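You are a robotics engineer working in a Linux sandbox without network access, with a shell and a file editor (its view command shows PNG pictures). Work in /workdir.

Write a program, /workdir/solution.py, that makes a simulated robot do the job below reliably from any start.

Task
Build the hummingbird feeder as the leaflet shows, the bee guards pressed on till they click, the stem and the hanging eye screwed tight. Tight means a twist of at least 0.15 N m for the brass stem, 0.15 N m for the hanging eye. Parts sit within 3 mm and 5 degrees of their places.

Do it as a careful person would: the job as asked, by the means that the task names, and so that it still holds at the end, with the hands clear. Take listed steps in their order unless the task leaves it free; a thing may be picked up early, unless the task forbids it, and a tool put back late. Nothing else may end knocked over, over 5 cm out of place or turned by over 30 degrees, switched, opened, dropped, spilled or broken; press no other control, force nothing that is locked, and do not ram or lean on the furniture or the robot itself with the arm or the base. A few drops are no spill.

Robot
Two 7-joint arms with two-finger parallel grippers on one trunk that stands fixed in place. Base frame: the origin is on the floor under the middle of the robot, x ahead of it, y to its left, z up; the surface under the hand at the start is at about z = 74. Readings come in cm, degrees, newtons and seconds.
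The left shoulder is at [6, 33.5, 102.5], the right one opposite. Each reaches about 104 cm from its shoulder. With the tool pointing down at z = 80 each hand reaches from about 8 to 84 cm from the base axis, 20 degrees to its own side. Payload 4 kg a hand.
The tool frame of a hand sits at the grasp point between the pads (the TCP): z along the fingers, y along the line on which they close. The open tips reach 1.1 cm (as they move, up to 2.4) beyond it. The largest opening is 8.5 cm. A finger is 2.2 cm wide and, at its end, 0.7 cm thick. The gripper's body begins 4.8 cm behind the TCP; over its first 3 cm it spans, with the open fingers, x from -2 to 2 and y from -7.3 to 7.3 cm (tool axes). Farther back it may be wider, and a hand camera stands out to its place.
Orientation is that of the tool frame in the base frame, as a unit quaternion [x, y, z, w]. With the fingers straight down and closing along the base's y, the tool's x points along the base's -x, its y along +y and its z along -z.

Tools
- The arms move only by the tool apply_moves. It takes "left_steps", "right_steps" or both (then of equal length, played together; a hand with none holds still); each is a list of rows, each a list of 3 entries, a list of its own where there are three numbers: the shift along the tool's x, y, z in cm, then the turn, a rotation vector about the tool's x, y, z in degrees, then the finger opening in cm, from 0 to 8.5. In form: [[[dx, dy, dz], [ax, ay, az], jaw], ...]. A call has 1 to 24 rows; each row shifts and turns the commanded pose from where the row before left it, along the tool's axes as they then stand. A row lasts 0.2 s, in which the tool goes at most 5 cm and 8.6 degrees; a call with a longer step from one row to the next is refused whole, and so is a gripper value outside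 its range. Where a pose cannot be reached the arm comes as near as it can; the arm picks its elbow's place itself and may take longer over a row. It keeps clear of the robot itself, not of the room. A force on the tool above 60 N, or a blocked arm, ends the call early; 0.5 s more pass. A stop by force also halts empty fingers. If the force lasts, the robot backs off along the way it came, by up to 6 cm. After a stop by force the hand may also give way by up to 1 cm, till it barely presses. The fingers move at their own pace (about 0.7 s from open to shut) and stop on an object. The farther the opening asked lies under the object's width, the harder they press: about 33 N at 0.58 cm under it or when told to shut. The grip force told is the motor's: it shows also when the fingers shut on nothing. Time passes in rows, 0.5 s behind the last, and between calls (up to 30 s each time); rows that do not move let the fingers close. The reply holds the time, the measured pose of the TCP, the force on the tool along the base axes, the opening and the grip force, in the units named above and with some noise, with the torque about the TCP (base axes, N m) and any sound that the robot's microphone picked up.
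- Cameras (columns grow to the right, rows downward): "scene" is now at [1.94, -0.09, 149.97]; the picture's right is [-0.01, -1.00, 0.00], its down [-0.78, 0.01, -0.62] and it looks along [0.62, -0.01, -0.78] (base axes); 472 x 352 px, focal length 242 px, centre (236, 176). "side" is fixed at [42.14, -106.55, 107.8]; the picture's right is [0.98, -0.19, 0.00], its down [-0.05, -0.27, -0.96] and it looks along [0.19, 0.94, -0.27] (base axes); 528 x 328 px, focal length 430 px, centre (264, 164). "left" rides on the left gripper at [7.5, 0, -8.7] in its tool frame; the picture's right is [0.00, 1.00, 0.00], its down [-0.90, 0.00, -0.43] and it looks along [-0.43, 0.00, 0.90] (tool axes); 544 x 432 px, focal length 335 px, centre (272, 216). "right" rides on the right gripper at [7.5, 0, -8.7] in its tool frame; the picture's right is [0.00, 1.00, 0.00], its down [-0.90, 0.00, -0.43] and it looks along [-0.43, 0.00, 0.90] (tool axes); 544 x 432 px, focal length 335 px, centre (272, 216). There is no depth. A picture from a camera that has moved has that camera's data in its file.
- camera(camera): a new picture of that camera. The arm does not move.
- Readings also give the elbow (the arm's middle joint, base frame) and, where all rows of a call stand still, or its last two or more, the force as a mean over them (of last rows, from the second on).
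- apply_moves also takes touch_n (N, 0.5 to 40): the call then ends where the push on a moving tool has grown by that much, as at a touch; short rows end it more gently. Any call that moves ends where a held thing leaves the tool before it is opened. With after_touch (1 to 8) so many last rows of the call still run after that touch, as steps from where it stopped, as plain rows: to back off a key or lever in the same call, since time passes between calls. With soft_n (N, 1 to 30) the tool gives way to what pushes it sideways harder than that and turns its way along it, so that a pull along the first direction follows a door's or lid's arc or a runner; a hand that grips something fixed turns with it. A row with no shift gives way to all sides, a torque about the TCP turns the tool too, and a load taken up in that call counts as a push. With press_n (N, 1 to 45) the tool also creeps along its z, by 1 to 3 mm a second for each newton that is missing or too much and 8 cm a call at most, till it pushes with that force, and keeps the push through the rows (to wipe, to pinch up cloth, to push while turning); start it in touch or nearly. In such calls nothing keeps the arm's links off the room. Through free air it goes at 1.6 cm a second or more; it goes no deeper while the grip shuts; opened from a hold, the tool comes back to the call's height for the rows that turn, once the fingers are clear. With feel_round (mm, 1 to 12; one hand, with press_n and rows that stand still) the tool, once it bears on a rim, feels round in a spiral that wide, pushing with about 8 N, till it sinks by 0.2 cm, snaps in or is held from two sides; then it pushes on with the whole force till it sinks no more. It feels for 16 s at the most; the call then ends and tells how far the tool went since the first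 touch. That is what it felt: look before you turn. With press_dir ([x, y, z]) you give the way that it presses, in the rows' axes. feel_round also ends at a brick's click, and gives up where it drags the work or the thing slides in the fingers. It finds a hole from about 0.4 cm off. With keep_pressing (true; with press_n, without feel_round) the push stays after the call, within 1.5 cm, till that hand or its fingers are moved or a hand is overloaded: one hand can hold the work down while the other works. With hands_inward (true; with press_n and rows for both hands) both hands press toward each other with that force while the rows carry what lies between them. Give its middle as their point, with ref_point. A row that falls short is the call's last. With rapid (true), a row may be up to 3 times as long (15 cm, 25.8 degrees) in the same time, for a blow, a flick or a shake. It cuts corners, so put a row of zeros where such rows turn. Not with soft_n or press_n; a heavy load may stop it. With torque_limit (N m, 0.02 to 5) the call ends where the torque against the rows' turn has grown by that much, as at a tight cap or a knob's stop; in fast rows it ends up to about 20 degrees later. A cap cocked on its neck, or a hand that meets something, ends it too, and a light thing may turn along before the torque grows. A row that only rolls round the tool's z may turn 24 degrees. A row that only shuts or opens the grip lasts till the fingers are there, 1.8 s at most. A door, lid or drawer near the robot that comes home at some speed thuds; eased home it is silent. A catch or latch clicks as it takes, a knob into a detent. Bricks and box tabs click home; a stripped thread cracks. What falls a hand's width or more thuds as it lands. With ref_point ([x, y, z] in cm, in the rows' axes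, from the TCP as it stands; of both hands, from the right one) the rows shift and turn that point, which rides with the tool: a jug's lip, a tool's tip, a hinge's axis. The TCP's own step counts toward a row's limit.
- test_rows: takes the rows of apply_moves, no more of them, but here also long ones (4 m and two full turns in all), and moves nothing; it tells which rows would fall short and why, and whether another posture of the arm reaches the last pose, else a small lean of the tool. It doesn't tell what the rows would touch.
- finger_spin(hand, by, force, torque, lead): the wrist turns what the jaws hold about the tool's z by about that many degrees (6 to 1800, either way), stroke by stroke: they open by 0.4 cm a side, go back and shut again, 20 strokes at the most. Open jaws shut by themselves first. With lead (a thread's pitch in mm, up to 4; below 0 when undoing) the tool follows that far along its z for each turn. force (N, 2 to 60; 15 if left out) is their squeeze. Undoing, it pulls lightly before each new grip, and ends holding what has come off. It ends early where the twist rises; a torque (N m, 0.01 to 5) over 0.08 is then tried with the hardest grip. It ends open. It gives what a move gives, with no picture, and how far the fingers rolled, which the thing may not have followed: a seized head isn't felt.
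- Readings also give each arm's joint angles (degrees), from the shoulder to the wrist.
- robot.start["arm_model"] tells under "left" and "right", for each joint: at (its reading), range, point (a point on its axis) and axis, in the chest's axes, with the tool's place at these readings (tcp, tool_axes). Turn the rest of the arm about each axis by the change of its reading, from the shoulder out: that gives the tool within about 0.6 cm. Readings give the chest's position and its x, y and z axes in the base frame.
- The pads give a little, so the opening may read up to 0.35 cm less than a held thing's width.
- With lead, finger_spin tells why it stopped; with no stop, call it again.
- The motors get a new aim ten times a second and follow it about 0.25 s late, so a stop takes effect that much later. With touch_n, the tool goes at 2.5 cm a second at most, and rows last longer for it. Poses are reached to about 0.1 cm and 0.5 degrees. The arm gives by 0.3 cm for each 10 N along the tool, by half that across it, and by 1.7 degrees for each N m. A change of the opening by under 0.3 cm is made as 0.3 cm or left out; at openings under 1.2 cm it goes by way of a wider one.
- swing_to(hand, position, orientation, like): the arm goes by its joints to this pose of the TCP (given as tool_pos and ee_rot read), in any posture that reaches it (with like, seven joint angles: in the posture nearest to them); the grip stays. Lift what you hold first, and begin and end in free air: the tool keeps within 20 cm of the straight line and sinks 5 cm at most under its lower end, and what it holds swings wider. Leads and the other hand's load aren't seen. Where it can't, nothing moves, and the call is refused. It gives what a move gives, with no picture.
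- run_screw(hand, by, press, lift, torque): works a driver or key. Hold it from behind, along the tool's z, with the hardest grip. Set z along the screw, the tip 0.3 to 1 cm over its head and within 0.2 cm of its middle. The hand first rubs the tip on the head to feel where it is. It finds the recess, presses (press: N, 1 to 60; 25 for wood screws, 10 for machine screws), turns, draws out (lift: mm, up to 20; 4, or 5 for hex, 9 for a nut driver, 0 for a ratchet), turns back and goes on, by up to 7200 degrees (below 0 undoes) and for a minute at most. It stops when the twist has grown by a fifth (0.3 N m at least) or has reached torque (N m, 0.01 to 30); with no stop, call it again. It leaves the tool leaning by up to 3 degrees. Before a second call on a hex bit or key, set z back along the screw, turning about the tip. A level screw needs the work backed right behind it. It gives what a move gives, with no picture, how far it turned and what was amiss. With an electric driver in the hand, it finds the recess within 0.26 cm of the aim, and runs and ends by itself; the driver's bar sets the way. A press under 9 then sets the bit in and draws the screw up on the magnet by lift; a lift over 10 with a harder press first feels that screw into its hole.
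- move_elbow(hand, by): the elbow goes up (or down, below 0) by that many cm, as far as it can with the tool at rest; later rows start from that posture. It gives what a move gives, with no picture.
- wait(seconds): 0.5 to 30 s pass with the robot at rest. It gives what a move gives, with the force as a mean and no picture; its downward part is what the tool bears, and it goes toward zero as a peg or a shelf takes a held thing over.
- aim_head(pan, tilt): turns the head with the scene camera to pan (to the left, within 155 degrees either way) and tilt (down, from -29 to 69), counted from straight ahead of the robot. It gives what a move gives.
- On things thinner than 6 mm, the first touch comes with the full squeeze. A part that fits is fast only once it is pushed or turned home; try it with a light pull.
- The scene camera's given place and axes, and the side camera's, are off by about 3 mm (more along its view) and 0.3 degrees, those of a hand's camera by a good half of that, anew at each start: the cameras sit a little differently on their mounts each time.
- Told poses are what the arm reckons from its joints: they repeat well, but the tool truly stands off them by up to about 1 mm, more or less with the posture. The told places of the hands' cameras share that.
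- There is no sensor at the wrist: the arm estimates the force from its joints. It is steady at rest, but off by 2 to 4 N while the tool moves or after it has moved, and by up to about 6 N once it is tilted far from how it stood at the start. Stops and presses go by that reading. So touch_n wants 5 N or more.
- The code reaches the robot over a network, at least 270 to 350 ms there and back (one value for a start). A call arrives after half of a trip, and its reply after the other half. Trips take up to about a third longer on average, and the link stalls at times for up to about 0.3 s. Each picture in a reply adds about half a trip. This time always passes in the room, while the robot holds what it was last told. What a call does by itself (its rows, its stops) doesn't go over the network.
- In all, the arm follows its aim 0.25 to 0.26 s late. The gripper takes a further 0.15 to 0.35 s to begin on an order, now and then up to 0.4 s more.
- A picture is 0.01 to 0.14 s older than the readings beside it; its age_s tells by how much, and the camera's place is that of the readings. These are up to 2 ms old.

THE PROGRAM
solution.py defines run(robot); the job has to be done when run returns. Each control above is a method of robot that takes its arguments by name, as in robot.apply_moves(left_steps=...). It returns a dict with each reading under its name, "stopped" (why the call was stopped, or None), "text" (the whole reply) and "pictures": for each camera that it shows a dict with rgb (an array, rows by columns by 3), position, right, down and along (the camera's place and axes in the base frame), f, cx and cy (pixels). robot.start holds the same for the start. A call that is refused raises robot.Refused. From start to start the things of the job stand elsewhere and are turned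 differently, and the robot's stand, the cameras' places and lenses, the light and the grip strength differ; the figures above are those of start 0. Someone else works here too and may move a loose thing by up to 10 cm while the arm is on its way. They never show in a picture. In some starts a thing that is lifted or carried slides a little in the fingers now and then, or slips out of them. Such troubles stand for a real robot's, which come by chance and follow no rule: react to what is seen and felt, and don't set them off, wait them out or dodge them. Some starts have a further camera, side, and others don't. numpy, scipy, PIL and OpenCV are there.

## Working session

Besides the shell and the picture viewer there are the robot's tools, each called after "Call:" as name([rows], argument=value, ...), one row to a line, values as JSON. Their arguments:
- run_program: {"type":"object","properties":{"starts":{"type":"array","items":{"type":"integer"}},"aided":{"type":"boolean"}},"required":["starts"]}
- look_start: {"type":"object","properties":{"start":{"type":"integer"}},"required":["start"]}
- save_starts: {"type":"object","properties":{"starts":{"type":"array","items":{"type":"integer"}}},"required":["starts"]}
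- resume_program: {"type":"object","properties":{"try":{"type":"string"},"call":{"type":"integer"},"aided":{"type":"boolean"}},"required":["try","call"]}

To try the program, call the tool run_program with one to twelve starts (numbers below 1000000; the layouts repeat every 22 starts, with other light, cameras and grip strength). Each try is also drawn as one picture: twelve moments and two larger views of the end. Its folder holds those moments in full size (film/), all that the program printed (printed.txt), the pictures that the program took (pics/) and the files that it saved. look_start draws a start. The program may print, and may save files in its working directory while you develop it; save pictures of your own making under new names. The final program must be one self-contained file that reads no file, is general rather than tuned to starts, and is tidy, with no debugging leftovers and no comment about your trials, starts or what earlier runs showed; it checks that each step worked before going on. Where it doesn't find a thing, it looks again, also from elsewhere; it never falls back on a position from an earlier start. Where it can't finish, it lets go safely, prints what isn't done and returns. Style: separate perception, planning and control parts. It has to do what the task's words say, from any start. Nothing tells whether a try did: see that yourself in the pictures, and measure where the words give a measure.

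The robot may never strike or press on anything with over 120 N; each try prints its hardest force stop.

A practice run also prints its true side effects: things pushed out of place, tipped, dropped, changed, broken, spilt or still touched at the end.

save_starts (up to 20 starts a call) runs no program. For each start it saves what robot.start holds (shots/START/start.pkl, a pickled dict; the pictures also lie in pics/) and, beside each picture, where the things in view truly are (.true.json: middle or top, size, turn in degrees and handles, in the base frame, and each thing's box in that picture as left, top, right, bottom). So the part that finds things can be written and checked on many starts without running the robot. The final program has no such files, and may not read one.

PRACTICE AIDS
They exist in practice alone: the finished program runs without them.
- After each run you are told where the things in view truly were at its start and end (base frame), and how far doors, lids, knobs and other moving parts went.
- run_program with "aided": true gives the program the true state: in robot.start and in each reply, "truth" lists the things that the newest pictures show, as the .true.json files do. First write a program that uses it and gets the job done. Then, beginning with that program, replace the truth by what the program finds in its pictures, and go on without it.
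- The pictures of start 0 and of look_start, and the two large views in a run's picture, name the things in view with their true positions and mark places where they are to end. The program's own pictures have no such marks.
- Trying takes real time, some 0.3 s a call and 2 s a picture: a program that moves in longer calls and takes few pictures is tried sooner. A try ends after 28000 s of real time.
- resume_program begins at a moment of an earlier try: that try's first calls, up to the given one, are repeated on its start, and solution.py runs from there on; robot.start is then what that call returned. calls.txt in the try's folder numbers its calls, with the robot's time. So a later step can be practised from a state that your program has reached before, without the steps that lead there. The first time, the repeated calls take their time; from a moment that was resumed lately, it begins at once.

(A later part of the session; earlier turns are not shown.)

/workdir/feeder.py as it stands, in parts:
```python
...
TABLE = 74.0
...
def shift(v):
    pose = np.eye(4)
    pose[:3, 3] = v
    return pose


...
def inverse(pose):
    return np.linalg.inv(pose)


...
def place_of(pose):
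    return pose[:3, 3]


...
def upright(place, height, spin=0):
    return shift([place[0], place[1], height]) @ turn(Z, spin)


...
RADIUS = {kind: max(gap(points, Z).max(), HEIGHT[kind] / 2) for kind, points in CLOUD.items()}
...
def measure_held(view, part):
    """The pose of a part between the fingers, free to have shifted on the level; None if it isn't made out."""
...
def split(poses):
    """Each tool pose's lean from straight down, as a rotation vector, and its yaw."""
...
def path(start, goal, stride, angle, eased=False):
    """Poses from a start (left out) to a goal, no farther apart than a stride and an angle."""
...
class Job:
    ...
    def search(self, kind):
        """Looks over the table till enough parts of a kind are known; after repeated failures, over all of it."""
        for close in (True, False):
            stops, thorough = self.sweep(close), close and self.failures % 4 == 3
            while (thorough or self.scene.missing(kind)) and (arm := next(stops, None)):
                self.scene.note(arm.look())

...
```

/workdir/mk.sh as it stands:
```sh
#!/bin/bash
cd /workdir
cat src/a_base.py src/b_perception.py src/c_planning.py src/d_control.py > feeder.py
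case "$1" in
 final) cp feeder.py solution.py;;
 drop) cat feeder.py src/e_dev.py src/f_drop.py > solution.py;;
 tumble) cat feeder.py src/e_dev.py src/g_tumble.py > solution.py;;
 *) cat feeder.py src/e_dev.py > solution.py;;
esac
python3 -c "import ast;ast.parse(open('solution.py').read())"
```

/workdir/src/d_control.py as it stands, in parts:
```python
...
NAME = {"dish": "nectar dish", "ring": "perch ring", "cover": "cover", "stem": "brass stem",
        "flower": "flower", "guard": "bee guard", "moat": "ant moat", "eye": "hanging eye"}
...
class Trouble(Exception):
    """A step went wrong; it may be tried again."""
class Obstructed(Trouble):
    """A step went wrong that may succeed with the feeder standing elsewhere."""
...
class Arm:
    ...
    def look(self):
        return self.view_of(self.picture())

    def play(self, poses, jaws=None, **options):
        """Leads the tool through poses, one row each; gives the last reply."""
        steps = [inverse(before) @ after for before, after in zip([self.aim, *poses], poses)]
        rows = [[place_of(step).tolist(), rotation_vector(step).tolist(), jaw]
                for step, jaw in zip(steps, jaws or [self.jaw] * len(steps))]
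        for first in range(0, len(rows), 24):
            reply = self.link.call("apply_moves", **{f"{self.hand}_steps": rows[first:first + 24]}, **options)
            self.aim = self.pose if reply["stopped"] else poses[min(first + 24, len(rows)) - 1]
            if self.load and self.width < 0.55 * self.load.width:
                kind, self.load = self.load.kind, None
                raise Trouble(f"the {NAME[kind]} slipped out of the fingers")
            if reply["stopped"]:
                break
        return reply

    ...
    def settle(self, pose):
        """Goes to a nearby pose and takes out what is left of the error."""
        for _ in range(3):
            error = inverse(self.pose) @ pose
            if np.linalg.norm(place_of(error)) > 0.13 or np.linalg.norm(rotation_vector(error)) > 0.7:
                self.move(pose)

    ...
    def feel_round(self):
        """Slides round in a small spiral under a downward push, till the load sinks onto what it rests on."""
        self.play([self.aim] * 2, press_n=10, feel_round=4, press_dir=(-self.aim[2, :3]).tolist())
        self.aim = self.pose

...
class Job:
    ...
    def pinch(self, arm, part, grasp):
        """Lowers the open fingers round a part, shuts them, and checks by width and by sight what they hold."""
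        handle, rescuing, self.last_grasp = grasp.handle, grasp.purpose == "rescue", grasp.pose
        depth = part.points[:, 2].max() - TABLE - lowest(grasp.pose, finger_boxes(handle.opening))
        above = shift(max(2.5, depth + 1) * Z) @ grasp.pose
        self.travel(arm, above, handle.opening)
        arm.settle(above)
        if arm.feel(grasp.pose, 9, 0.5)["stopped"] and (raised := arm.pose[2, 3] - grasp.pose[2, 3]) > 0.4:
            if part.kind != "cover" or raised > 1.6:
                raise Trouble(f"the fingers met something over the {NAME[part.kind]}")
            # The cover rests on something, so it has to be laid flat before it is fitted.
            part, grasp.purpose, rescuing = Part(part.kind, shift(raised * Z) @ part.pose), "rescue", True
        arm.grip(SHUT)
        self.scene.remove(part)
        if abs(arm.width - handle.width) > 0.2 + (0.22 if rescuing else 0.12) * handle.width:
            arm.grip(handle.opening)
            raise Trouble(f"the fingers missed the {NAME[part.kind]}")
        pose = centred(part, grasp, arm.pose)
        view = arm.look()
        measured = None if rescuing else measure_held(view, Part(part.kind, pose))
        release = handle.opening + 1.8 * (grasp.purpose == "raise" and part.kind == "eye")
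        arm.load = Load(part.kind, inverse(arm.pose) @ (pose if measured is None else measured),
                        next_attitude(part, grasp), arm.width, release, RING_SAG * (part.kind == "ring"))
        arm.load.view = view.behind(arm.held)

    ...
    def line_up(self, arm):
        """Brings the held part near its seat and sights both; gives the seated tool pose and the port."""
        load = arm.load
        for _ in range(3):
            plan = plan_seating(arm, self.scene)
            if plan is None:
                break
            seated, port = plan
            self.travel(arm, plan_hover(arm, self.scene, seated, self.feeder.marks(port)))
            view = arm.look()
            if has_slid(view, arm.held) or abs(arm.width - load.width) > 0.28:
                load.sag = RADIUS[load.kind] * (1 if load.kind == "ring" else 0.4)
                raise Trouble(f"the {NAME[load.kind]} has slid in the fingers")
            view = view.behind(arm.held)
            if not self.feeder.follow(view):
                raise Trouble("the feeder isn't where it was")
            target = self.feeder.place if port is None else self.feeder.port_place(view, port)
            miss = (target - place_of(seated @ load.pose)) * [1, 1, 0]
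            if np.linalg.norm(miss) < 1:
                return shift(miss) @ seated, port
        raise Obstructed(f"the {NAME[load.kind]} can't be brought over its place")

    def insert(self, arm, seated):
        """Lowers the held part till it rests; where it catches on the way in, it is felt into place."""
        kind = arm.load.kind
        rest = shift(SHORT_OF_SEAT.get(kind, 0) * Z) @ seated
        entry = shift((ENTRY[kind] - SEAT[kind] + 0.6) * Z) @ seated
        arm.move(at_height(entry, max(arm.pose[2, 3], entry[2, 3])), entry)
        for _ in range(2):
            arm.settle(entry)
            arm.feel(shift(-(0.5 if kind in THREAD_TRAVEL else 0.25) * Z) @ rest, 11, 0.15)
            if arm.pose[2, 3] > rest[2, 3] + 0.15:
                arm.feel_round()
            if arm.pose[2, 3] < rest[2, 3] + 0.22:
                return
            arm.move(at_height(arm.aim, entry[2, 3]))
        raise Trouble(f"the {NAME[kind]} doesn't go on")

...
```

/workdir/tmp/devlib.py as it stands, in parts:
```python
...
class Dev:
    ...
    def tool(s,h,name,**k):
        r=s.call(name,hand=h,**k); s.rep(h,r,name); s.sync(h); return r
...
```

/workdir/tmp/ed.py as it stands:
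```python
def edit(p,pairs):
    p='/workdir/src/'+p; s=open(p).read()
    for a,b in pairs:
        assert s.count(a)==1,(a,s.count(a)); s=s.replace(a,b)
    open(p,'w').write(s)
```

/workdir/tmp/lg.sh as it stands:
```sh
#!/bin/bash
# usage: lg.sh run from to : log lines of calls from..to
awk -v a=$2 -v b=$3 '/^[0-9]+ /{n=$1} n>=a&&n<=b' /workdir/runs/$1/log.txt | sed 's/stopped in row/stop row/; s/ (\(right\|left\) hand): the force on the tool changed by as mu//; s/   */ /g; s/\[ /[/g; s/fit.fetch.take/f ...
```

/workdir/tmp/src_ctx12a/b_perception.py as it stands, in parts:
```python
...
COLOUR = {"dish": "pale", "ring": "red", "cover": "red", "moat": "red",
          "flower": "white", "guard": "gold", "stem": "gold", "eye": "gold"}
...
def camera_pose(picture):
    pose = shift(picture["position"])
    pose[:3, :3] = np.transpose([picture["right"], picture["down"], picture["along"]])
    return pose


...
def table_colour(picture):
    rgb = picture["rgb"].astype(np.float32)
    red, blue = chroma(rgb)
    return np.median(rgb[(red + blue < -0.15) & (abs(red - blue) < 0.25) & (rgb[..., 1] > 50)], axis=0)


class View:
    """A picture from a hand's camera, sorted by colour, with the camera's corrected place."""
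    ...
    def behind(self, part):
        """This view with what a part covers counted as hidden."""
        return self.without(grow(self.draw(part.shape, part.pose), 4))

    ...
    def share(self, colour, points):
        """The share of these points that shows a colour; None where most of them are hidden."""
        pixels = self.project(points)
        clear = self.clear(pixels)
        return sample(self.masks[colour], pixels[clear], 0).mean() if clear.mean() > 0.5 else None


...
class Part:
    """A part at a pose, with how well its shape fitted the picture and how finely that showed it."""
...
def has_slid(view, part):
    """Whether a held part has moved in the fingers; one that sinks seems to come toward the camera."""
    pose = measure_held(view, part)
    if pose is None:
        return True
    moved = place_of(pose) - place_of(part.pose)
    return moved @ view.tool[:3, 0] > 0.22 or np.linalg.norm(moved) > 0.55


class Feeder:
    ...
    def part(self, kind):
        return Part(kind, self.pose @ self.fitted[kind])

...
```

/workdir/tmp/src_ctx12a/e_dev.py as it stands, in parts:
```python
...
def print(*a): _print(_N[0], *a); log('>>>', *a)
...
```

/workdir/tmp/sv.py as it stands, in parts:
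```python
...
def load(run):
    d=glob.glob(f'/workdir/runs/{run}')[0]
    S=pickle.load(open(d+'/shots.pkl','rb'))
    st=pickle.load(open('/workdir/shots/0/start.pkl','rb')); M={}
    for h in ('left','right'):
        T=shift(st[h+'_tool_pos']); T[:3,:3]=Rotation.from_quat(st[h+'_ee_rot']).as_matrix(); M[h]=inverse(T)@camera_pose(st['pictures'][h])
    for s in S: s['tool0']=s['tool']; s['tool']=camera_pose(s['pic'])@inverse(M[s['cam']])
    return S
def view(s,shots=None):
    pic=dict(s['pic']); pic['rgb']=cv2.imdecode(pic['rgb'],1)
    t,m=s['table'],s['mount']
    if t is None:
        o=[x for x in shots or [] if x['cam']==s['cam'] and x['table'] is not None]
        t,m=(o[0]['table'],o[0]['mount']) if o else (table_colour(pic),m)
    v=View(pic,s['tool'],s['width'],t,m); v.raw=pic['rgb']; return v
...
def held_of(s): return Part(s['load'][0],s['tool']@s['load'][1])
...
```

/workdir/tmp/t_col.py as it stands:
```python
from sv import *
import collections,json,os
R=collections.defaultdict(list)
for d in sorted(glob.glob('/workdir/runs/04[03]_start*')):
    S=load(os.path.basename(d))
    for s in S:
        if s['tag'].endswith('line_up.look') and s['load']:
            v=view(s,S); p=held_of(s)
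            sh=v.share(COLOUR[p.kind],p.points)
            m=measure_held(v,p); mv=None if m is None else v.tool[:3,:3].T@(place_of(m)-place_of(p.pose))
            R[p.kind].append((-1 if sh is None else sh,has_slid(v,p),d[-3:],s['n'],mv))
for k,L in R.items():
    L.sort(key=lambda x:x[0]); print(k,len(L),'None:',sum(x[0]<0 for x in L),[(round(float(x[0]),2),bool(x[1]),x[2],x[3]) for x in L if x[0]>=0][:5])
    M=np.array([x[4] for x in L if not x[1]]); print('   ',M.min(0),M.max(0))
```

```bash
cd /workdir/tmp; cat > t_col2.py <<'E'
from sv import *
import collections,json,os
for d in sorted(glob.glob('/workdir/runs/04[03]_start*')):
    S=load(os.path.basename(d)); out=[]
    for i,s in enumerate(S):
        if s['tag'].endswith('line_up.look') and s['load'] and s['load'][0] in ('guard',):
            v=view(s,S); p=held_of(s); m=measure_held(v,p)
            if m is None: continue
            mv=v.tool[:3,:3].T@(place_of(m)-place_of(p.pose)); lp=place_of(s['load'][1]@shift(1.57*Z))
            out.append(f"{i}:y{lp[1]:+.2f}({mv[0]:+.2f} {mv[1]:+.2f})")
    print(d[-3:],' '.join(out))
E
python3 t_col2.py
```

```text
110 65:y-0.01(-0.15 -0.01) 69:y+0.00(-0.15 -0.02) 73:y+0.00(-0.14 -0.02) 77:y+0.00(-0.14 -0.02) 81:y-0.00(-0.14 -0.01)
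111 65:y+0.01(-0.18 +0.10) 69:y+0.01(-0.19 +0.11) 73:y-0.00(-0.22 +0.10) 77:y-0.00(-0.18 +0.11) 81:y+0.00(-0.23 +0.11)
112 67:y-0.00(-0.08 -0.04) 71:y+0.00(-0.05 -0.05) 75:y-0.00(-0.05 -0.04) 79:y+0.01(-0.04 -0.05) 83:y-0.00(+0.05 -0.05)
113 63:y+0.00(-0.05 +0.11) 67:y+0.00(-0.05 +0.11) 71:y+0.00(-0.04 +0.11) 75:y+0.00(-0.04 +0.11) 79:y+0.00(-0.04 +0.11)
114 78:y-0.01(-0.05 +0.10) 82:y-0.01(-0.04 +0.10) 86:y-0.00(-0.05 +0.09) 90:y-0.00(-0.05 +0.10) 94:y-0.01(-0.04 +0.10)
115 67:y-0.01(-0.01 -0.01) 71:y+0.00(-0.01 +0.04) 75:y-0.00(-0.01 +0.04) 79:y-0.01(-0.01 +0.05) 83:y+0.00(-0.00 +0.05)
116 63:y-0.00(-0.04 +0.09) 67:y-0.00(-0.05 +0.09) 71:y-0.00(-0.04 +0.09) 75:y+0.00(-0.04 +0.08) 79:y+0.00(-0.03 +0.09)
117 68:y-0.01(-0.13 +0.15) 72:y-0.01(-0.12 +0.15) 76:y-0.00(-0.14 +0.15) 90:y-0.00(-0.13 +0.16) 94:y-0.00(-0.13 +0.15)
118 65:y-0.00(-0.06 +0.03) 69:y-0.00(-0.05 +0.02) 73:y+0.01(-0.05 +0.03) 77:y+0.00(-0.05 +0.03) 81:y+0.00(-0.05 +0.03)
119 70:y+0.00(-0.13 +0.10) 74:y+0.01(-0.12 +0.10) 78:y+0.01(-0.13 +0.10) 82:y+0.01(-0.12 +0.10) 86:y-0.00(-0.13 +0.11)
120 71:y-0.00(-0.15 -0.06) 75:y-0.00(-0.15 -0.06) 79:y+0.00(-0.15 -0.07) 83:y-0.00(-0.00 -0.02) 89:y-0.00(-0.15 -0.06)
121 74:y+0.01(+0.04 +0.02) 78:y+0.00(+0.04 +0.01) 82:y+0.00(+0.04 +0.01)
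122 65:y-0.00(-0.15 +0.10) 69:y-0.01(-0.14 +0.10) 73:y-0.00(-0.13 +0.10) 79:y+0.00(-0.14 +0.10) 83:y-0.01(-0.14 +0.11)
123 66:y+0.00(+0.01 +0.03) 70:y-0.01(+0.00 +0.04) 76:y+0.00(-0.00 +0.04) 80:y-0.00(+0.00 +0.04) 84:y+0.00(+0.00 +0.04)
124 67:y+0.00(-0.20 +0.11) 71:y-0.00(-0.20 +0.11) 75:y+0.01(-0.25 +0.12) 82:y+0.00(-0.21 +0.11) 86:y-0.00(-0.18 +0.11)
125 68:y+0.01(-0.15 -0.08) 72:y+0.00(-0.15 -0.08) 76:y+0.01(-0.13 -0.09) 80:y+0.01(-0.16 -0.08) 84:y+0.01(-0.15 -0.08)
126 73:y+0.01(-0.20 +0.02) 77:y+0.00(-0.20 +0.02) 81:y+0.00(-0.20 +0.02) 87:y+0.00(-0.20 +0.02) 91:y+0.00(-0.22 +0.02)
127 67:y+0.01(-0.06 +0.09) 71:y-0.00(-0.06 +0.09) 75:y-0.00(-0.06 +0.09) 79:y-0.00(-0.07 +0.09) 83:y+0.00(-0.06 +0.08)
128 77:y-0.01(-0.14 +0.14) 81:y-0.01(-0.14 +0.13) 85:y-0.02(-0.14 +0.14) 89:y-0.02(-0.14 +0.14) 93:y-0.01(-0.14 +0.13)
129 80:y-0.00(-0.12 -0.07) 84:y-0.01(-0.12 -0.07) 88:y-0.01(+0.02 -0.02) 92:y-0.00(-0.12 -0.07) 96:y+0.00(-0.12 -0.08)
130 67:y+0.02(-0.14 -0.03) 71:y+0.01(-0.15 -0.03) 75:y+0.01(-0.15 -0.04) 79:y+0.01(-0.15 -0.03) 83:y+0.02(-0.15 -0.04)
131 63:y+0.01(+0.00 -0.01) 67:y+0.00(+0.00 -0.02) 71:y+0.01(+0.00 -0.02) 75:y+0.00(+0.00 -0.02) 79:y+0.00(-0.00 -0.02)
132 64:y-0.00(-0.16 +0.11) 68:y-0.01(-0.15 +0.12) 72:y-0.01(-0.15 +0.12) 76:y-0.01(-0.15 +0.11) 80:y-0.01(-0.18 +0.43)
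133 63:y+0.00(-0.15 +0.15) 67:y-0.00(-0.21 +0.16) 71:y+0.00(-0.16 +0.15) 75:y-0.00(-0.16 +0.15) 79:y-0.01(-0.20 +0.16)
```

```bash
cd /workdir/tmp; sed -i "s/    for s in S: s\['tool0'\]=s\['tool'\]; s\['tool'\]=camera_pose(s\['pic'\])@inverse(M\[s\['cam'\]\])/    for s in S: s['tool0']=s['tool']/" sv.py; python3 t_col.py; python3 t_col2.py | sed 's/y[-+]0.0[012]//g' | tail -14; bash lg.sh 043_start132 322 330
```

```text
ring 24 None: 24 []
    [-0.08 -0.08 -0.  ] [0.07 0.1  0.  ]
cover 24 None: 0 [(0.9, False, '132', 74), (0.92, False, '131', 64), (0.93, False, '110', 65), (0.93, False, '122', 74), (0.93, False, '111', 66)]
    [-0.11 -0.1  -0.02] [0.14 0.15 0.02]
stem 25 None: 0 [(0.79, False, '128', 127), (0.79, True, '128', 110), (0.81, False, '120', 112), (0.85, False, '113', 92), (0.85, False, '131', 100)]
    [-0.01 -0.08 -0.  ] [0.2  0.08 0.  ]
flower 128 None: 0 [(0.68, False, '117', 238), (0.72, False, '125', 189), (0.73, False, '124', 176), (0.73, True, '131', 178), (0.73, False, '124', 174)]
    [-0.31 -0.26 -0.05] [0.21 0.23 0.03]
guard 119 None: 0 [(0.0, True, '117', 309), (0.65, False, '118', 281), (0.65, False, '132', 317), (0.67, False, '130', 309), (0.68, False, '113', 235)]
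    [-0.21 -0.17 -0.05] [0.21 0.52 0.05]
moat 23 None: 0 [(0.93, False, '130', 351), (0.98, False, '114', 387), (0.98, False, '120', 359), (0.98, False, '131', 351), (0.98, False, '133', 327)]
    [-0.21 -0.06 -0.01] [0.17 0.04 0.02]
eye 24 None: 24 []
    [-0.19 -0.21 -0.  ] [0.12 0.04 0.  ]
120 71:(-0.01 -0.07) 75:(+0.04 -0.02) 79:(-0.05 +0.00) 83:(-0.04 -0.08) 89:(+0.04 -0.02)
121 74:(+0.26 -0.09) 78:(+0.22 -0.14) 82:(+0.29 -0.04)
122 65:(-0.08 -0.03) 69:(-0.15 +0.01) 73:(-0.10 +0.10) 79:(-0.06 -0.02) 83:(-0.07 -0.03)
123 66:(+0.19 +0.06) 70:(+0.21 +0.03) 76:(+0.12 -0.11) 80:(+0.08 -0.08) 84:(+0.11 -0.07)
124 67:(-0.06 -0.05) 71:(-0.09 -0.04) 75:(+0.03 +0.11) 82:(-0.18 -0.04) 86:(-0.08 -0.02)
125 68:(+0.01 -0.03) 72:(-0.08 -0.07) 76:(-0.11 -0.13) 80:(-0.21 -0.10) 84:(-0.17 -0.09)
126 73:(-0.04 -0.03) 77:(-0.09 -0.06) 81:(-0.12 -0.04) 87:(-0.07 -0.02) 91:(-0.09 -0.03)
127 67:(-0.04 +0.04) 71:(-0.04 +0.06) 75:(-0.02 -0.05) 79:(-0.06 -0.03) 83:(-0.06 +0.09)
128 77:(+0.01 +0.01) 81:(-0.06 +0.04) 85:(-0.11 +0.02) 89:(-0.11 +0.05) 93:(-0.11 +0.07)
129 80:(+0.12 -0.04) 84:(+0.08 -0.06) 88:(-0.04 -0.01) 92:(+0.04 -0.02) 96:(+0.02 -0.02)
130 67:(-0.10 -0.02) 71:(-0.08 -0.00) 75:(-0.08 -0.10) 79:(-0.10 -0.16) 83:(-0.10 -0.08)
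131 63:(+0.13 -0.14) 67:(+0.16 -0.06) 71:(+0.16 -0.08) 75:(+0.18 -0.05) 79:(+0.09 -0.12)
132 64:(-0.18 +0.01) 68:(-0.18 +0.05) 72:(-0.20 +0.12) 76:(-0.13 +0.11) 80:(-0.12 +0.52)
133 63:(-0.16 +0.08) 67:(-0.16 +0.04) 71:(-0.15 +0.15) 75:(-0.10 +0.20) 79:(-0.17 +0.09)
322 install.put_on.let_go.grip 757s r 2 [54.36 0.39 81.85] y176 l0.3 w 3.2 F [-1 -1 0] M 0.16 q [38 50 8 73 -7 58 -33] 
323 install.put_on.rise.move 759s r 5 [54.4 0.3 88.95] y176 l0.3 w 3.2 F [0 -1 -1] M 0.11 q [38 45 8 68 -6 67 -34] 
324 install.put_on.confirm.look shot 81
 centre_on_brass (0.0) no
 follow (0.0) True [58.21 -2.78] spin -75.0 
 find_ports (0.1) True spin -75.0 
 shows (0.1) guard True 
325 install.press_home.travel.move 762s r 7 [54.33 0.48 84.25] y165 l0.2 w 0.0 F [0 -2 -1] M 0.12 q [40 48 10 71 -9 61 -43] 
326 install.press_home.feel 767s r 23 [54.39 0.52 82.95] y165 l0.2 w 0.0 F [-2 -2 1] M 0.21 q [40 49 10 72 -9 60 -43] heard: snap | stop row 21
327 install.press_home.rise.move 768s r 1 [54.39 0.5 86.94] y165 l0.0 w 0.0 F [0 0 -2] M 0.17 q [40 46 11 69 -8 65 -44] 
 plan_grasp (0.1) moat left fit 3.7 [34.65 16.4 77.14] y30 l0
328 install.put_on.fetch.take.use.park.travel.move 773s r 19 [47.71 -45.91 97.97] y-90 l0.2 w 0.0 F [-1 -1 -2] M 0.01 q [-25 22 -11 93 5 66 103] 
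329 install.put_on.fetch.take.use.park.unwind 775s r 0 [48.01 -45.97 98.01] y-90 l0.2 w 0.0 F [-1 -2 -1] M 0.12 q [-47 28 -44 92 20 69 88] 
330 install.put_on.fetch.take.travel.move 779s l 13 [34.68 16.33 84.49] y30 l0.2 w 6.37 F [1 -1 -1] M 0.24 q [0 28 -40 123 29 39 89] 
```

```bash
cd /workdir; sed -i "s/    for s in S: s\['tool0'\]=s\['tool'\]$/    for h in M:\n        O=[inverse(s['tool'])@camera_pose(s['pic']) for s in S if s['cam']==h and s['tag'].endswith('pinch.look')]\n        if O: M[h]=O[0].copy(); M[h][:3,3]=np.median([o[:3,3] for o in O],axis=0)\n    for s in S: s['tool0']=s['tool']; s['tool']=camera_pose(s['pic'])@inverse(M[s['cam']])/" tmp/sv.py; sed -n 5,16p tmp/sv.py; grep -h -A1 "line_up.look shot" runs/04[03]_start*/log.txt | grep measure_held | python3 -c "
import sys,re,numpy as np,collections
R=collections.defaultdict(list)
for l in sys.stdin:
    m=re.search(r'shift \[(.*?)\] (\w+)',l)
    if m: R[m[2]].append(np.linalg.norm(np.array(m[1].split(),float)))
for k,v in R.items(): print(k,len(v),np.sort(v)[::-1][:8].round(2),np.median(v))
"
```

```text
def load(run):
    d=glob.glob(f'/workdir/runs/{run}')[0]
    S=pickle.load(open(d+'/shots.pkl','rb'))
    st=pickle.load(open('/workdir/shots/0/start.pkl','rb')); M={}
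    for h in ('left','right'):
        T=shift(st[h+'_tool_pos']); T[:3,:3]=Rotation.from_quat(st[h+'_ee_rot']).as_matrix(); M[h]=inverse(T)@camera_pose(st['pictures'][h])
    for h in M:
        O=[inverse(s['tool'])@camera_pose(s['pic']) for s in S if s['cam']==h and s['tag'].endswith('pinch.look')]
        if O: M[h]=O[0].copy(); M[h][:3,3]=np.median([o[:3,3] for o in O],axis=0)
    for s in S: s['tool0']=s['tool']; s['tool']=camera_pose(s['pic'])@inverse(M[s['cam']])
    return S
def view(s,shots=None):
ring 24 [0.06 0.06 0.05 0.04 0.03 0.03 0.02 0.02] 0.02118033988749895
cover 24 [0.02 0.01 0.01 0.01 0.01 0.01 0.01 0.01] 0.01
stem 25 [0.6  0.16 0.09 0.09 0.08 0.08 0.07 0.07] 0.050990195135927854
flower 128 [0.3  0.24 0.19 0.17 0.14 0.13 0.12 0.12] 0.06363839778884803
guard 118 [0.31 0.11 0.02 0.02 0.02 0.02 0.01 0.01] 0.0
moat 23 [0.16 0.02 0.01 0.01 0.01 0.01 0.01 0.01] 0.0
eye 24 [0.41 0.16 0.09 0.08 0.07 0.06 0.05 0.05] 0.044721359549995794
```

```bash
cd /workdir/tmp; python3 - <<'E'
from ed import edit
edit('b_perception.py',[('''    pose = measure_held(view, part)
    if pose is None:
        return True
    moved''','''    pose, shown = measure_held(view, part), view.share(COLOUR[part.kind], part.points)
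    if pose is None or shown is not None and shown < 0.4:
        return True
    moved''')])
edit('d_control.py',[('''    def play(self, poses, jaws=None, **options):
''','''    def check_load(self):
        """Makes sure by sight and by width that the load sits in the fingers as it did; gives the view past it."""
        view, load = self.look(), self.load
        if has_slid(view, self.held) or abs(self.width - load.width) > 0.28:
            load.sag = RADIUS[load.kind] * (1 if load.kind == "ring" else 0.4)
            raise Trouble(f"the {NAME[load.kind]} has slid in the fingers")
        return view.behind(self.held)

    def play(self, poses, jaws=None, **options):
'''),('''        load = arm.load
        for _ in range(3):
            plan = plan_seating''','''        for _ in range(3):
            plan = plan_seating'''),('''            view = arm.look()
            if has_slid(view, arm.held) or abs(arm.width - load.width) > 0.28:
                load.sag = RADIUS[load.kind] * (1 if load.kind == "ring" else 0.4)
                raise Trouble(f"the {NAME[load.kind]} has slid in the fingers")
            view = view.behind(arm.held)
''','''            view = arm.check_load()
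'''),('''place_of(seated @ load.pose)) * [1, 1, 0]''','''place_of(seated @ arm.load.pose)) * [1, 1, 0]'''),
('''        raise Obstructed(f"the {NAME[load.kind]} can't be brought over its place")''','''        raise Obstructed(f"the {NAME[arm.load.kind]} can't be brought over its place")'''),
('''                arm.feel_round()
            if arm.pose''','''                arm.feel_round()
                if kind == "guard" and not self.link.clicked:  # on a port's rim it may pivot between the pads
                    arm.check_load()
            if arm.pose''')])
E
cd ..; ./mk.sh; cd tmp; cat > t_piv.py <<'E'
from sv import *
import json
def pic(run,n,h='right'):
    j=json.load(open(f'/workdir/runs/{run}/pics/{n}_{h}.json')); j['rgb']=cv2.imread(f'/workdir/runs/{run}/pics/{n}_{h}.png')[...,::-1]; return j
st=pickle.load(open('/workdir/shots/0/start.pkl','rb')); T=shift(st['right_tool_pos']); T[:3,:3]=Rotation.from_quat(st['right_ee_rot']).as_matrix(); M=inverse(T)@camera_pose(st['pictures']['right'])
def vw(p,tab,w=1.6): return View(p,camera_pose(p)@inverse(M),w,tab)
for run,n0,others in (('044_start145',292,[('044_start145',294),('045_start145',302)]),('044_start144',406,[('044_start144',410)])):
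    tab=table_colour(pic(run,n0-4)); v=vw(pic(run,n0),tab)
    g=measure_held(v,Part('guard',upright(place_of(v.tool),TABLE))); L=inverse(v.tool)@g; print(run,place_of(L))
    for r,n in others:
        v=vw(pic(r,n),tab); p=Part('guard',v.tool@L); m=measure_held(v,p)
        print('  ',n,None if m is None else v.tool[:3,:3].T@(place_of(m)-place_of(p.pose)),v.share('gold',p.points),has_slid(v,p))
E
python3 t_piv.py; python3 t_col.py
```

```text
044_start145 [-0.21  0.05  2.8 ]
   294 [ 0. -0. -0.] 0.7448979591836735 False
   302 [ 0.48  0.   -0.  ] 0.7959183673469388 True
044_start144 [0.24 0.03 2.8 ]
   410 [ 0.1   0.09 -0.  ] 0.0 True
ring 24 None: 24 []
    [-0.04 -0.05 -0.  ] [0.09 0.05 0.  ]
cover 24 None: 0 [(0.9, False, '132', 74), (0.92, False, '130', 70), (0.94, False, '111', 66), (0.94, False, '110', 65), (0.94, False, '122', 74)]
    [-0.14 -0.15 -0.01] [0.21 0.13 0.01]
stem 25 None: 0 [(0.79, True, '128', 110), (0.81, False, '120', 112), (0.82, False, '128', 127), (0.84, False, '115', 109), (0.85, False, '113', 92)]
    [-0.02 -0.09 -0.  ] [0.17 0.04 0.  ]
flower 128 None: 0 [(0.69, False, '117', 238), (0.7, False, '124', 176), (0.71, False, '122', 170), (0.72, False, '117', 211), (0.73, False, '125', 189)]
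    [-0.29 -0.16 -0.05] [0.2  0.15 0.02]
guard 119 None: 0 [(0.0, True, '117', 309), (0.68, False, '131', 261), (0.69, False, '131', 243), (0.69, False, '130', 309), (0.69, False, '118', 319)]
    [-0.17 -0.27 -0.03] [0.22 0.13 0.04]
moat 23 None: 0 [(0.94, False, '130', 351), (0.98, False, '114', 387), (0.98, False, '133', 327), (0.98, False, '131', 351), (0.98, False, '125', 356)]
    [-0.17 -0.05 -0.01] [0.05 0.02 0.01]
eye 24 None: 24 []
    [-0.18 -0.54 -0.  ] [0.04 0.03 0.  ]
```

```bash
cd /workdir; grep -h -o "heard: [a-z ,]*" runs/*/log.txt runs/*/printed.txt 2>/dev/null | sort | uniq -c | sort -rn; grep -h "heard" runs/0[34]*/log.txt | awk '{print $2}' | sed 's/.*\.\([a-z_]*\.[a-z_]*\)$/\1/' | sort | uniq -c; grep -l -i -E "crack|strip" runs/*/printed.txt runs/*/log.txt; grep -h "took a twist" runs/*/printed.txt | sed 's/.*The //' | awk '{print $2,$7}' | sort -k2 -n | tail -14; bash tmp/lg.sh 043_start122 405 430 | grep -A8 wrench | head -30
```

```text
    328 heard: snap 
     31 heard: thud
     11 heard: snap
      3 heard: thud 
     40 feel._play
      3 insert.feel
      7 insert.feel_round
      6 let_go.grip
      8 move._play
    125 press_home.feel
stem 0.51
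stem 0.53
stem 0.53
eye 0.56
stem 0.56
eye 0.57
eye 0.57
eye 0.58
eye 0.61
eye 0.62
eye 0.62
eye 0.63
stem 0.64
eye 0.67
406 install.tighten_eye.wrench.grip 1053s l 2 [48.47 2.15 92.36] y-50 l0.4 w 0.43 F [3 0 -1] M 0.02 q [60 39 42 82 -27 69 -144] 
407 install.tighten_eye.wrench 1058s l 11 [48.56 2.19 92.33] y-77 l0.4 w 0.43 F [3 0 -2] M 0.1 q [56 38 35 82 -22 67 -121] stop row 11 (left hand): the torque grew by the amount asked; th
408 install.tighten_eye.wrench.twist_released 1060s l 0 [48.56 2.19 92.33] y-77 l0.3 w 0.43 F [3 -1 -2] M 0.08 q [56 38 35 82 -22 67 -121] 
409 install.tighten_eye.wrench.twist_released.grip 1062s l 2 [48.56 2.19 92.33] y-77 l0.3 w 4.49 F [2 0 -2] M 0.02 q [56 38 35 82 -22 67 -121] 
410 install.tighten_eye.wrench.twist_released 1063s l 0 [48.56 2.19 92.34] y-77 l0.3 w 4.49 F [2 0 -2] M 0.02 q [56 38 35 82 -22 67 -121] 
>>> The hanging eye took a twist of 0.06 N m.
411 install.tighten_eye.settle.move 1064s l 1 [48.41 2.03 92.48] y-77 l0.1 w 4.49 F [0 1 0] M 0.1 q [56 38 35 81 -22 68 -122] 
412 install.tighten_eye.wrench.grip 1066s l 2 [48.46 2.08 92.44] y-77 l0.3 w 0.43 F [2 1 -1] M 0.07 q [56 38 35 81 -22 68 -122] 
413 install.tighten_eye.wrench 1068s l 7 [48.72 2.09 92.48] y-93 l0.5 w 0.43 F [4 -1 -1] M 0.37 q [54 37 31 81 -19 67 -108] 
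414 install.tighten_eye.wrench.twist_released 1070s l 0 [48.71 2.11 92.48] y-93 l0.6 w 0.43 F [4 0 -1] M 0.26 q [54 37 31 81 -19 67 -108] 
415 install.tighten_eye.wrench.twist_released.grip 1072s l 2 [48.8 2.16 92.44] y-93 l0.5 w 4.49 F [1 1 -1] M -0.05 q [54 37 31 81 -19 67 -108] 
416 install.tighten_eye.wrench.twist_released 1074s l 0 [48.8 2.16 92.44] y-93 l0.5 w 4.49 F [1 1 -1] M -0.05 q [54 37 31 81 -19 67 -108] 
>>> The hanging eye took a twist of 0.31 N m.
417 install.tighten_eye.back_off.rise.move 1076s l 5 [48.16 1.98 97.41] y-95 l0.3 w 4.49 F [1 -2 -2] M -0.04 q [54 34 31 77 -18 74 -108] 
418 install.tighten_eye.back_off.rise.move 1077s r 1 [47.93 -4.5 82.58] y96 l42.1 w 0.0 F [3 0 0] M 0.26 q [-5 47 -22 106 -48 36 -53] 
419 install.tighten_eye.back_off.move 1079s r 6 [48.73 -11.22 89.7 ] y96 l42.2 w 0.0 F [3 0 0] M 0.18 q [-11 38 -18 103 -42 51 -57] 
>>> The feeder is built.
420 withdraw.park.travel.move 1084s l 24 [48.11 44.33 97.96] y96 l0.3 w 4.49 F [-1 -1 -1] M -0.01 q [-12 21 4 93 -2 66 101] 
421 withdraw.park.travel.move 1086s l 3 [48.13 45.99 97.96] y90 l0.2 w 4.49 F [2 -2 0] M 0.15 q [-15 21 3 92 -1 66 109] 
422 withdraw.park.unwind 1089s l 0 [48.02 46.02 98.05] y90 l0.2 w 4.49 F [0 -1 -1] M -0.03 q [-46 27 -44 92 20 69 89] 
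```

```bash
cd /workdir; grep -H "heard" runs/0[34]*/log.txt | grep -v "press_home.feel\|feel._play" | sed 's/ \[.*heard/ heard/' | cut -c6-140; cat tmp/mkresume.py | head -40
```

```text
030_start51/log.txt:100 _build.let_go.grip 220s l 2 heard: thud
030_start52/log.txt:120 _build.let_go.grip 262s r 2 heard: thud
030_start52/log.txt:232 _build.let_go.grip 491s l 2 heard: thud
030_start54/log.txt:91 _build.let_go.grip 183s l 2 heard: thud
030_start55/log.txt:154 _build.let_go.grip 332s r 2 heard: thud
030_start55/log.txt:293 _build.let_go.grip 635s l 2 heard: thud
034_start58/log.txt:496 install.put_on._line_up.line_up.travel.move._play 1231s r 20 heard: thud
034_start59/log.txt:372 recover.free_hand.put_down.travel.move._play 904s r 24 heard: thud | stopped in row 8 (right hand): the held th
034_start61/log.txt:352 install.put_on._line_up.line_up.travel.move._play 889s r 21 heard: thud
034_start61/log.txt:491 install.put_on._line_up.line_up.travel.move._play 1247s l 20 heard: thud
034_start63/log.txt:508 install.put_on._line_up.line_up.travel.move._play 1227s l 17 heard: thud
034_start65/log.txt:410 install.put_on._line_up.line_up.travel.move._play 1026s r 24 heard: thud
034_start66/log.txt:525 install.put_on._line_up.line_up.travel.move._play 1325s l 17 heard: thud
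034_start68/log.txt:351 install.put_on._line_up.line_up.travel.move._play 905s r 20 heard: thud
040_start110/log.txt:282 install.put_on.insert.feel 711s r 10 heard: snap | stopped in row 10 (right hand): the force on the tool chang
040_start113/log.txt:239 install.put_on.insert.feel_round 614s r 2 heard: snap | stopped in row 2 (right hand): it sank and bears again
040_start114/log.txt:333 install.put_on.insert.feel_round 833s r 2 heard: snap | stopped in row 2 (right hand): it sank and bears again
040_start114/log.txt:371 install.put_on.insert.feel_round 921s r 2 heard: snap | stopped in row 2 (right hand): it sank and bears again
040_start117/log.txt:370 install.put_on.insert.feel_round 928s r 2 heard: snap | stopped in row 2 (right hand): it sank and bears again
040_start118/log.txt:323 install.put_on.insert.feel_round 813s r 2 heard: snap | stopped in row 2 (right hand): it sank and bears again
043_start126/log.txt:332 install.put_on.insert.feel 777s r 10 heard: snap
043_start128/log.txt:309 install.put_on.insert.feel_round 736s r 2 heard: snap | stopped in row 2 (right hand): it sank and bears again
043_start128/log.txt:328 install.put_on.insert.feel_round 775s r 2 heard: snap | stopped in row 2 (right hand): it sank and bears again
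043_start132/log.txt:281 install.put_on.insert.feel 673s r 10 heard: snap
"""mkresume.py RUN CALL [RUN CALL ...]: dev solution.py that goes on from these moments"""
import sys,base64,zlib,subprocess; sys.path[:0]=['/workdir/tmp']
from rp import *
import feeder as F
subprocess.run(['/workdir/mk.sh']); states=[]
st=pickle.load(open('/workdir/shots/0/start.pkl','rb'))
for run,n in zip(sys.argv[1::2],map(int,sys.argv[2::2])):
    S=load(run); job=job_at(run,n,S); sc=job.scene; f=sc.feeder; sc.loose=[p for p in sc.loose if p.kind not in f.fitted]
    own={h:[s for s in S if s['cam']==h and s['table'] is not None][0] for h in SIDE}
    states.append(dict(at=[place_of(a.pose) for a in job.arms.values()],loose=[(p.kind,p.pose,p.quality) for p in sc.loose],room=sc.room.astype(np.float16),foreign=sc.foreign.astype(np.float16),feeder=(f.pose,f.fitted,f.ports),
        arms={h:(own[h]['table'],own[h]['mount'],job.arms[h].mount) for h in SIDE},model=st['arm_model']))
    print(run,n,[(p.kind,p.middle) for p in sc.loose],list(f.fitted),f.ports)
blob=base64.b64encode(zlib.compress(pickle.dumps(states))).decode()
open('/workdir/solution.py','a').write(f'''
import base64,zlib
_STATES=pickle.loads(zlib.decompress(base64.b64decode("{blob}")))
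_init0=Link.__init__
def _init(self,robot):
    _init0(self,robot); R=self.readings
    self.state=min(_STATES,key=lambda s:sum(np.linalg.norm(p-R[h+"_tool_pos"]) for p,h in zip(s["at"],SIDE)))
    R.setdefault("arm_model",self.state["model"]); R["pictures"]={{h:dict(position=[0,0,0],right=X,down=Y,along=Z) for h in SIDE}}
Link.__init__=_init
def _build(self):
    s=self.link.state; sc=self.scene
    sc.loose=[Part(*p) for p in s["loose"]]; sc.room=s["room"].astype(float); sc.foreign=s["foreign"].astype(float)
    sc.feeder=Feeder((0,0)); sc.feeder.pose,sc.feeder.fitted,sc.feeder.ports=s["feeder"]
    for h,a in self.arms.items(): a.table,a.mount_error,a.mount=s["arms"][h]; a.jaw=min(8.5,max(0,a.width))
    self.arm=min(self.arms.values(),key=lambda a:gap(place_of(a.pose),sc.feeder.place))
    left=list(self.steps())[len(sc.feeder.parts()):]
    try:
        self.recover(Trouble())
        while left: self.attempt(left[0][1],*left[0][2]); left.pop(0)
        print("built")
    except Trouble: print("not done")
    self.withdraw()
Job.build=_build
''')
```

```bash
cd /workdir; ./mk.sh; awk 'length>120{print FILENAME": "FNR": "length}' feeder.py; diff feeder.py tmp/final_v044.py | wc -l
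```

```text
36
```

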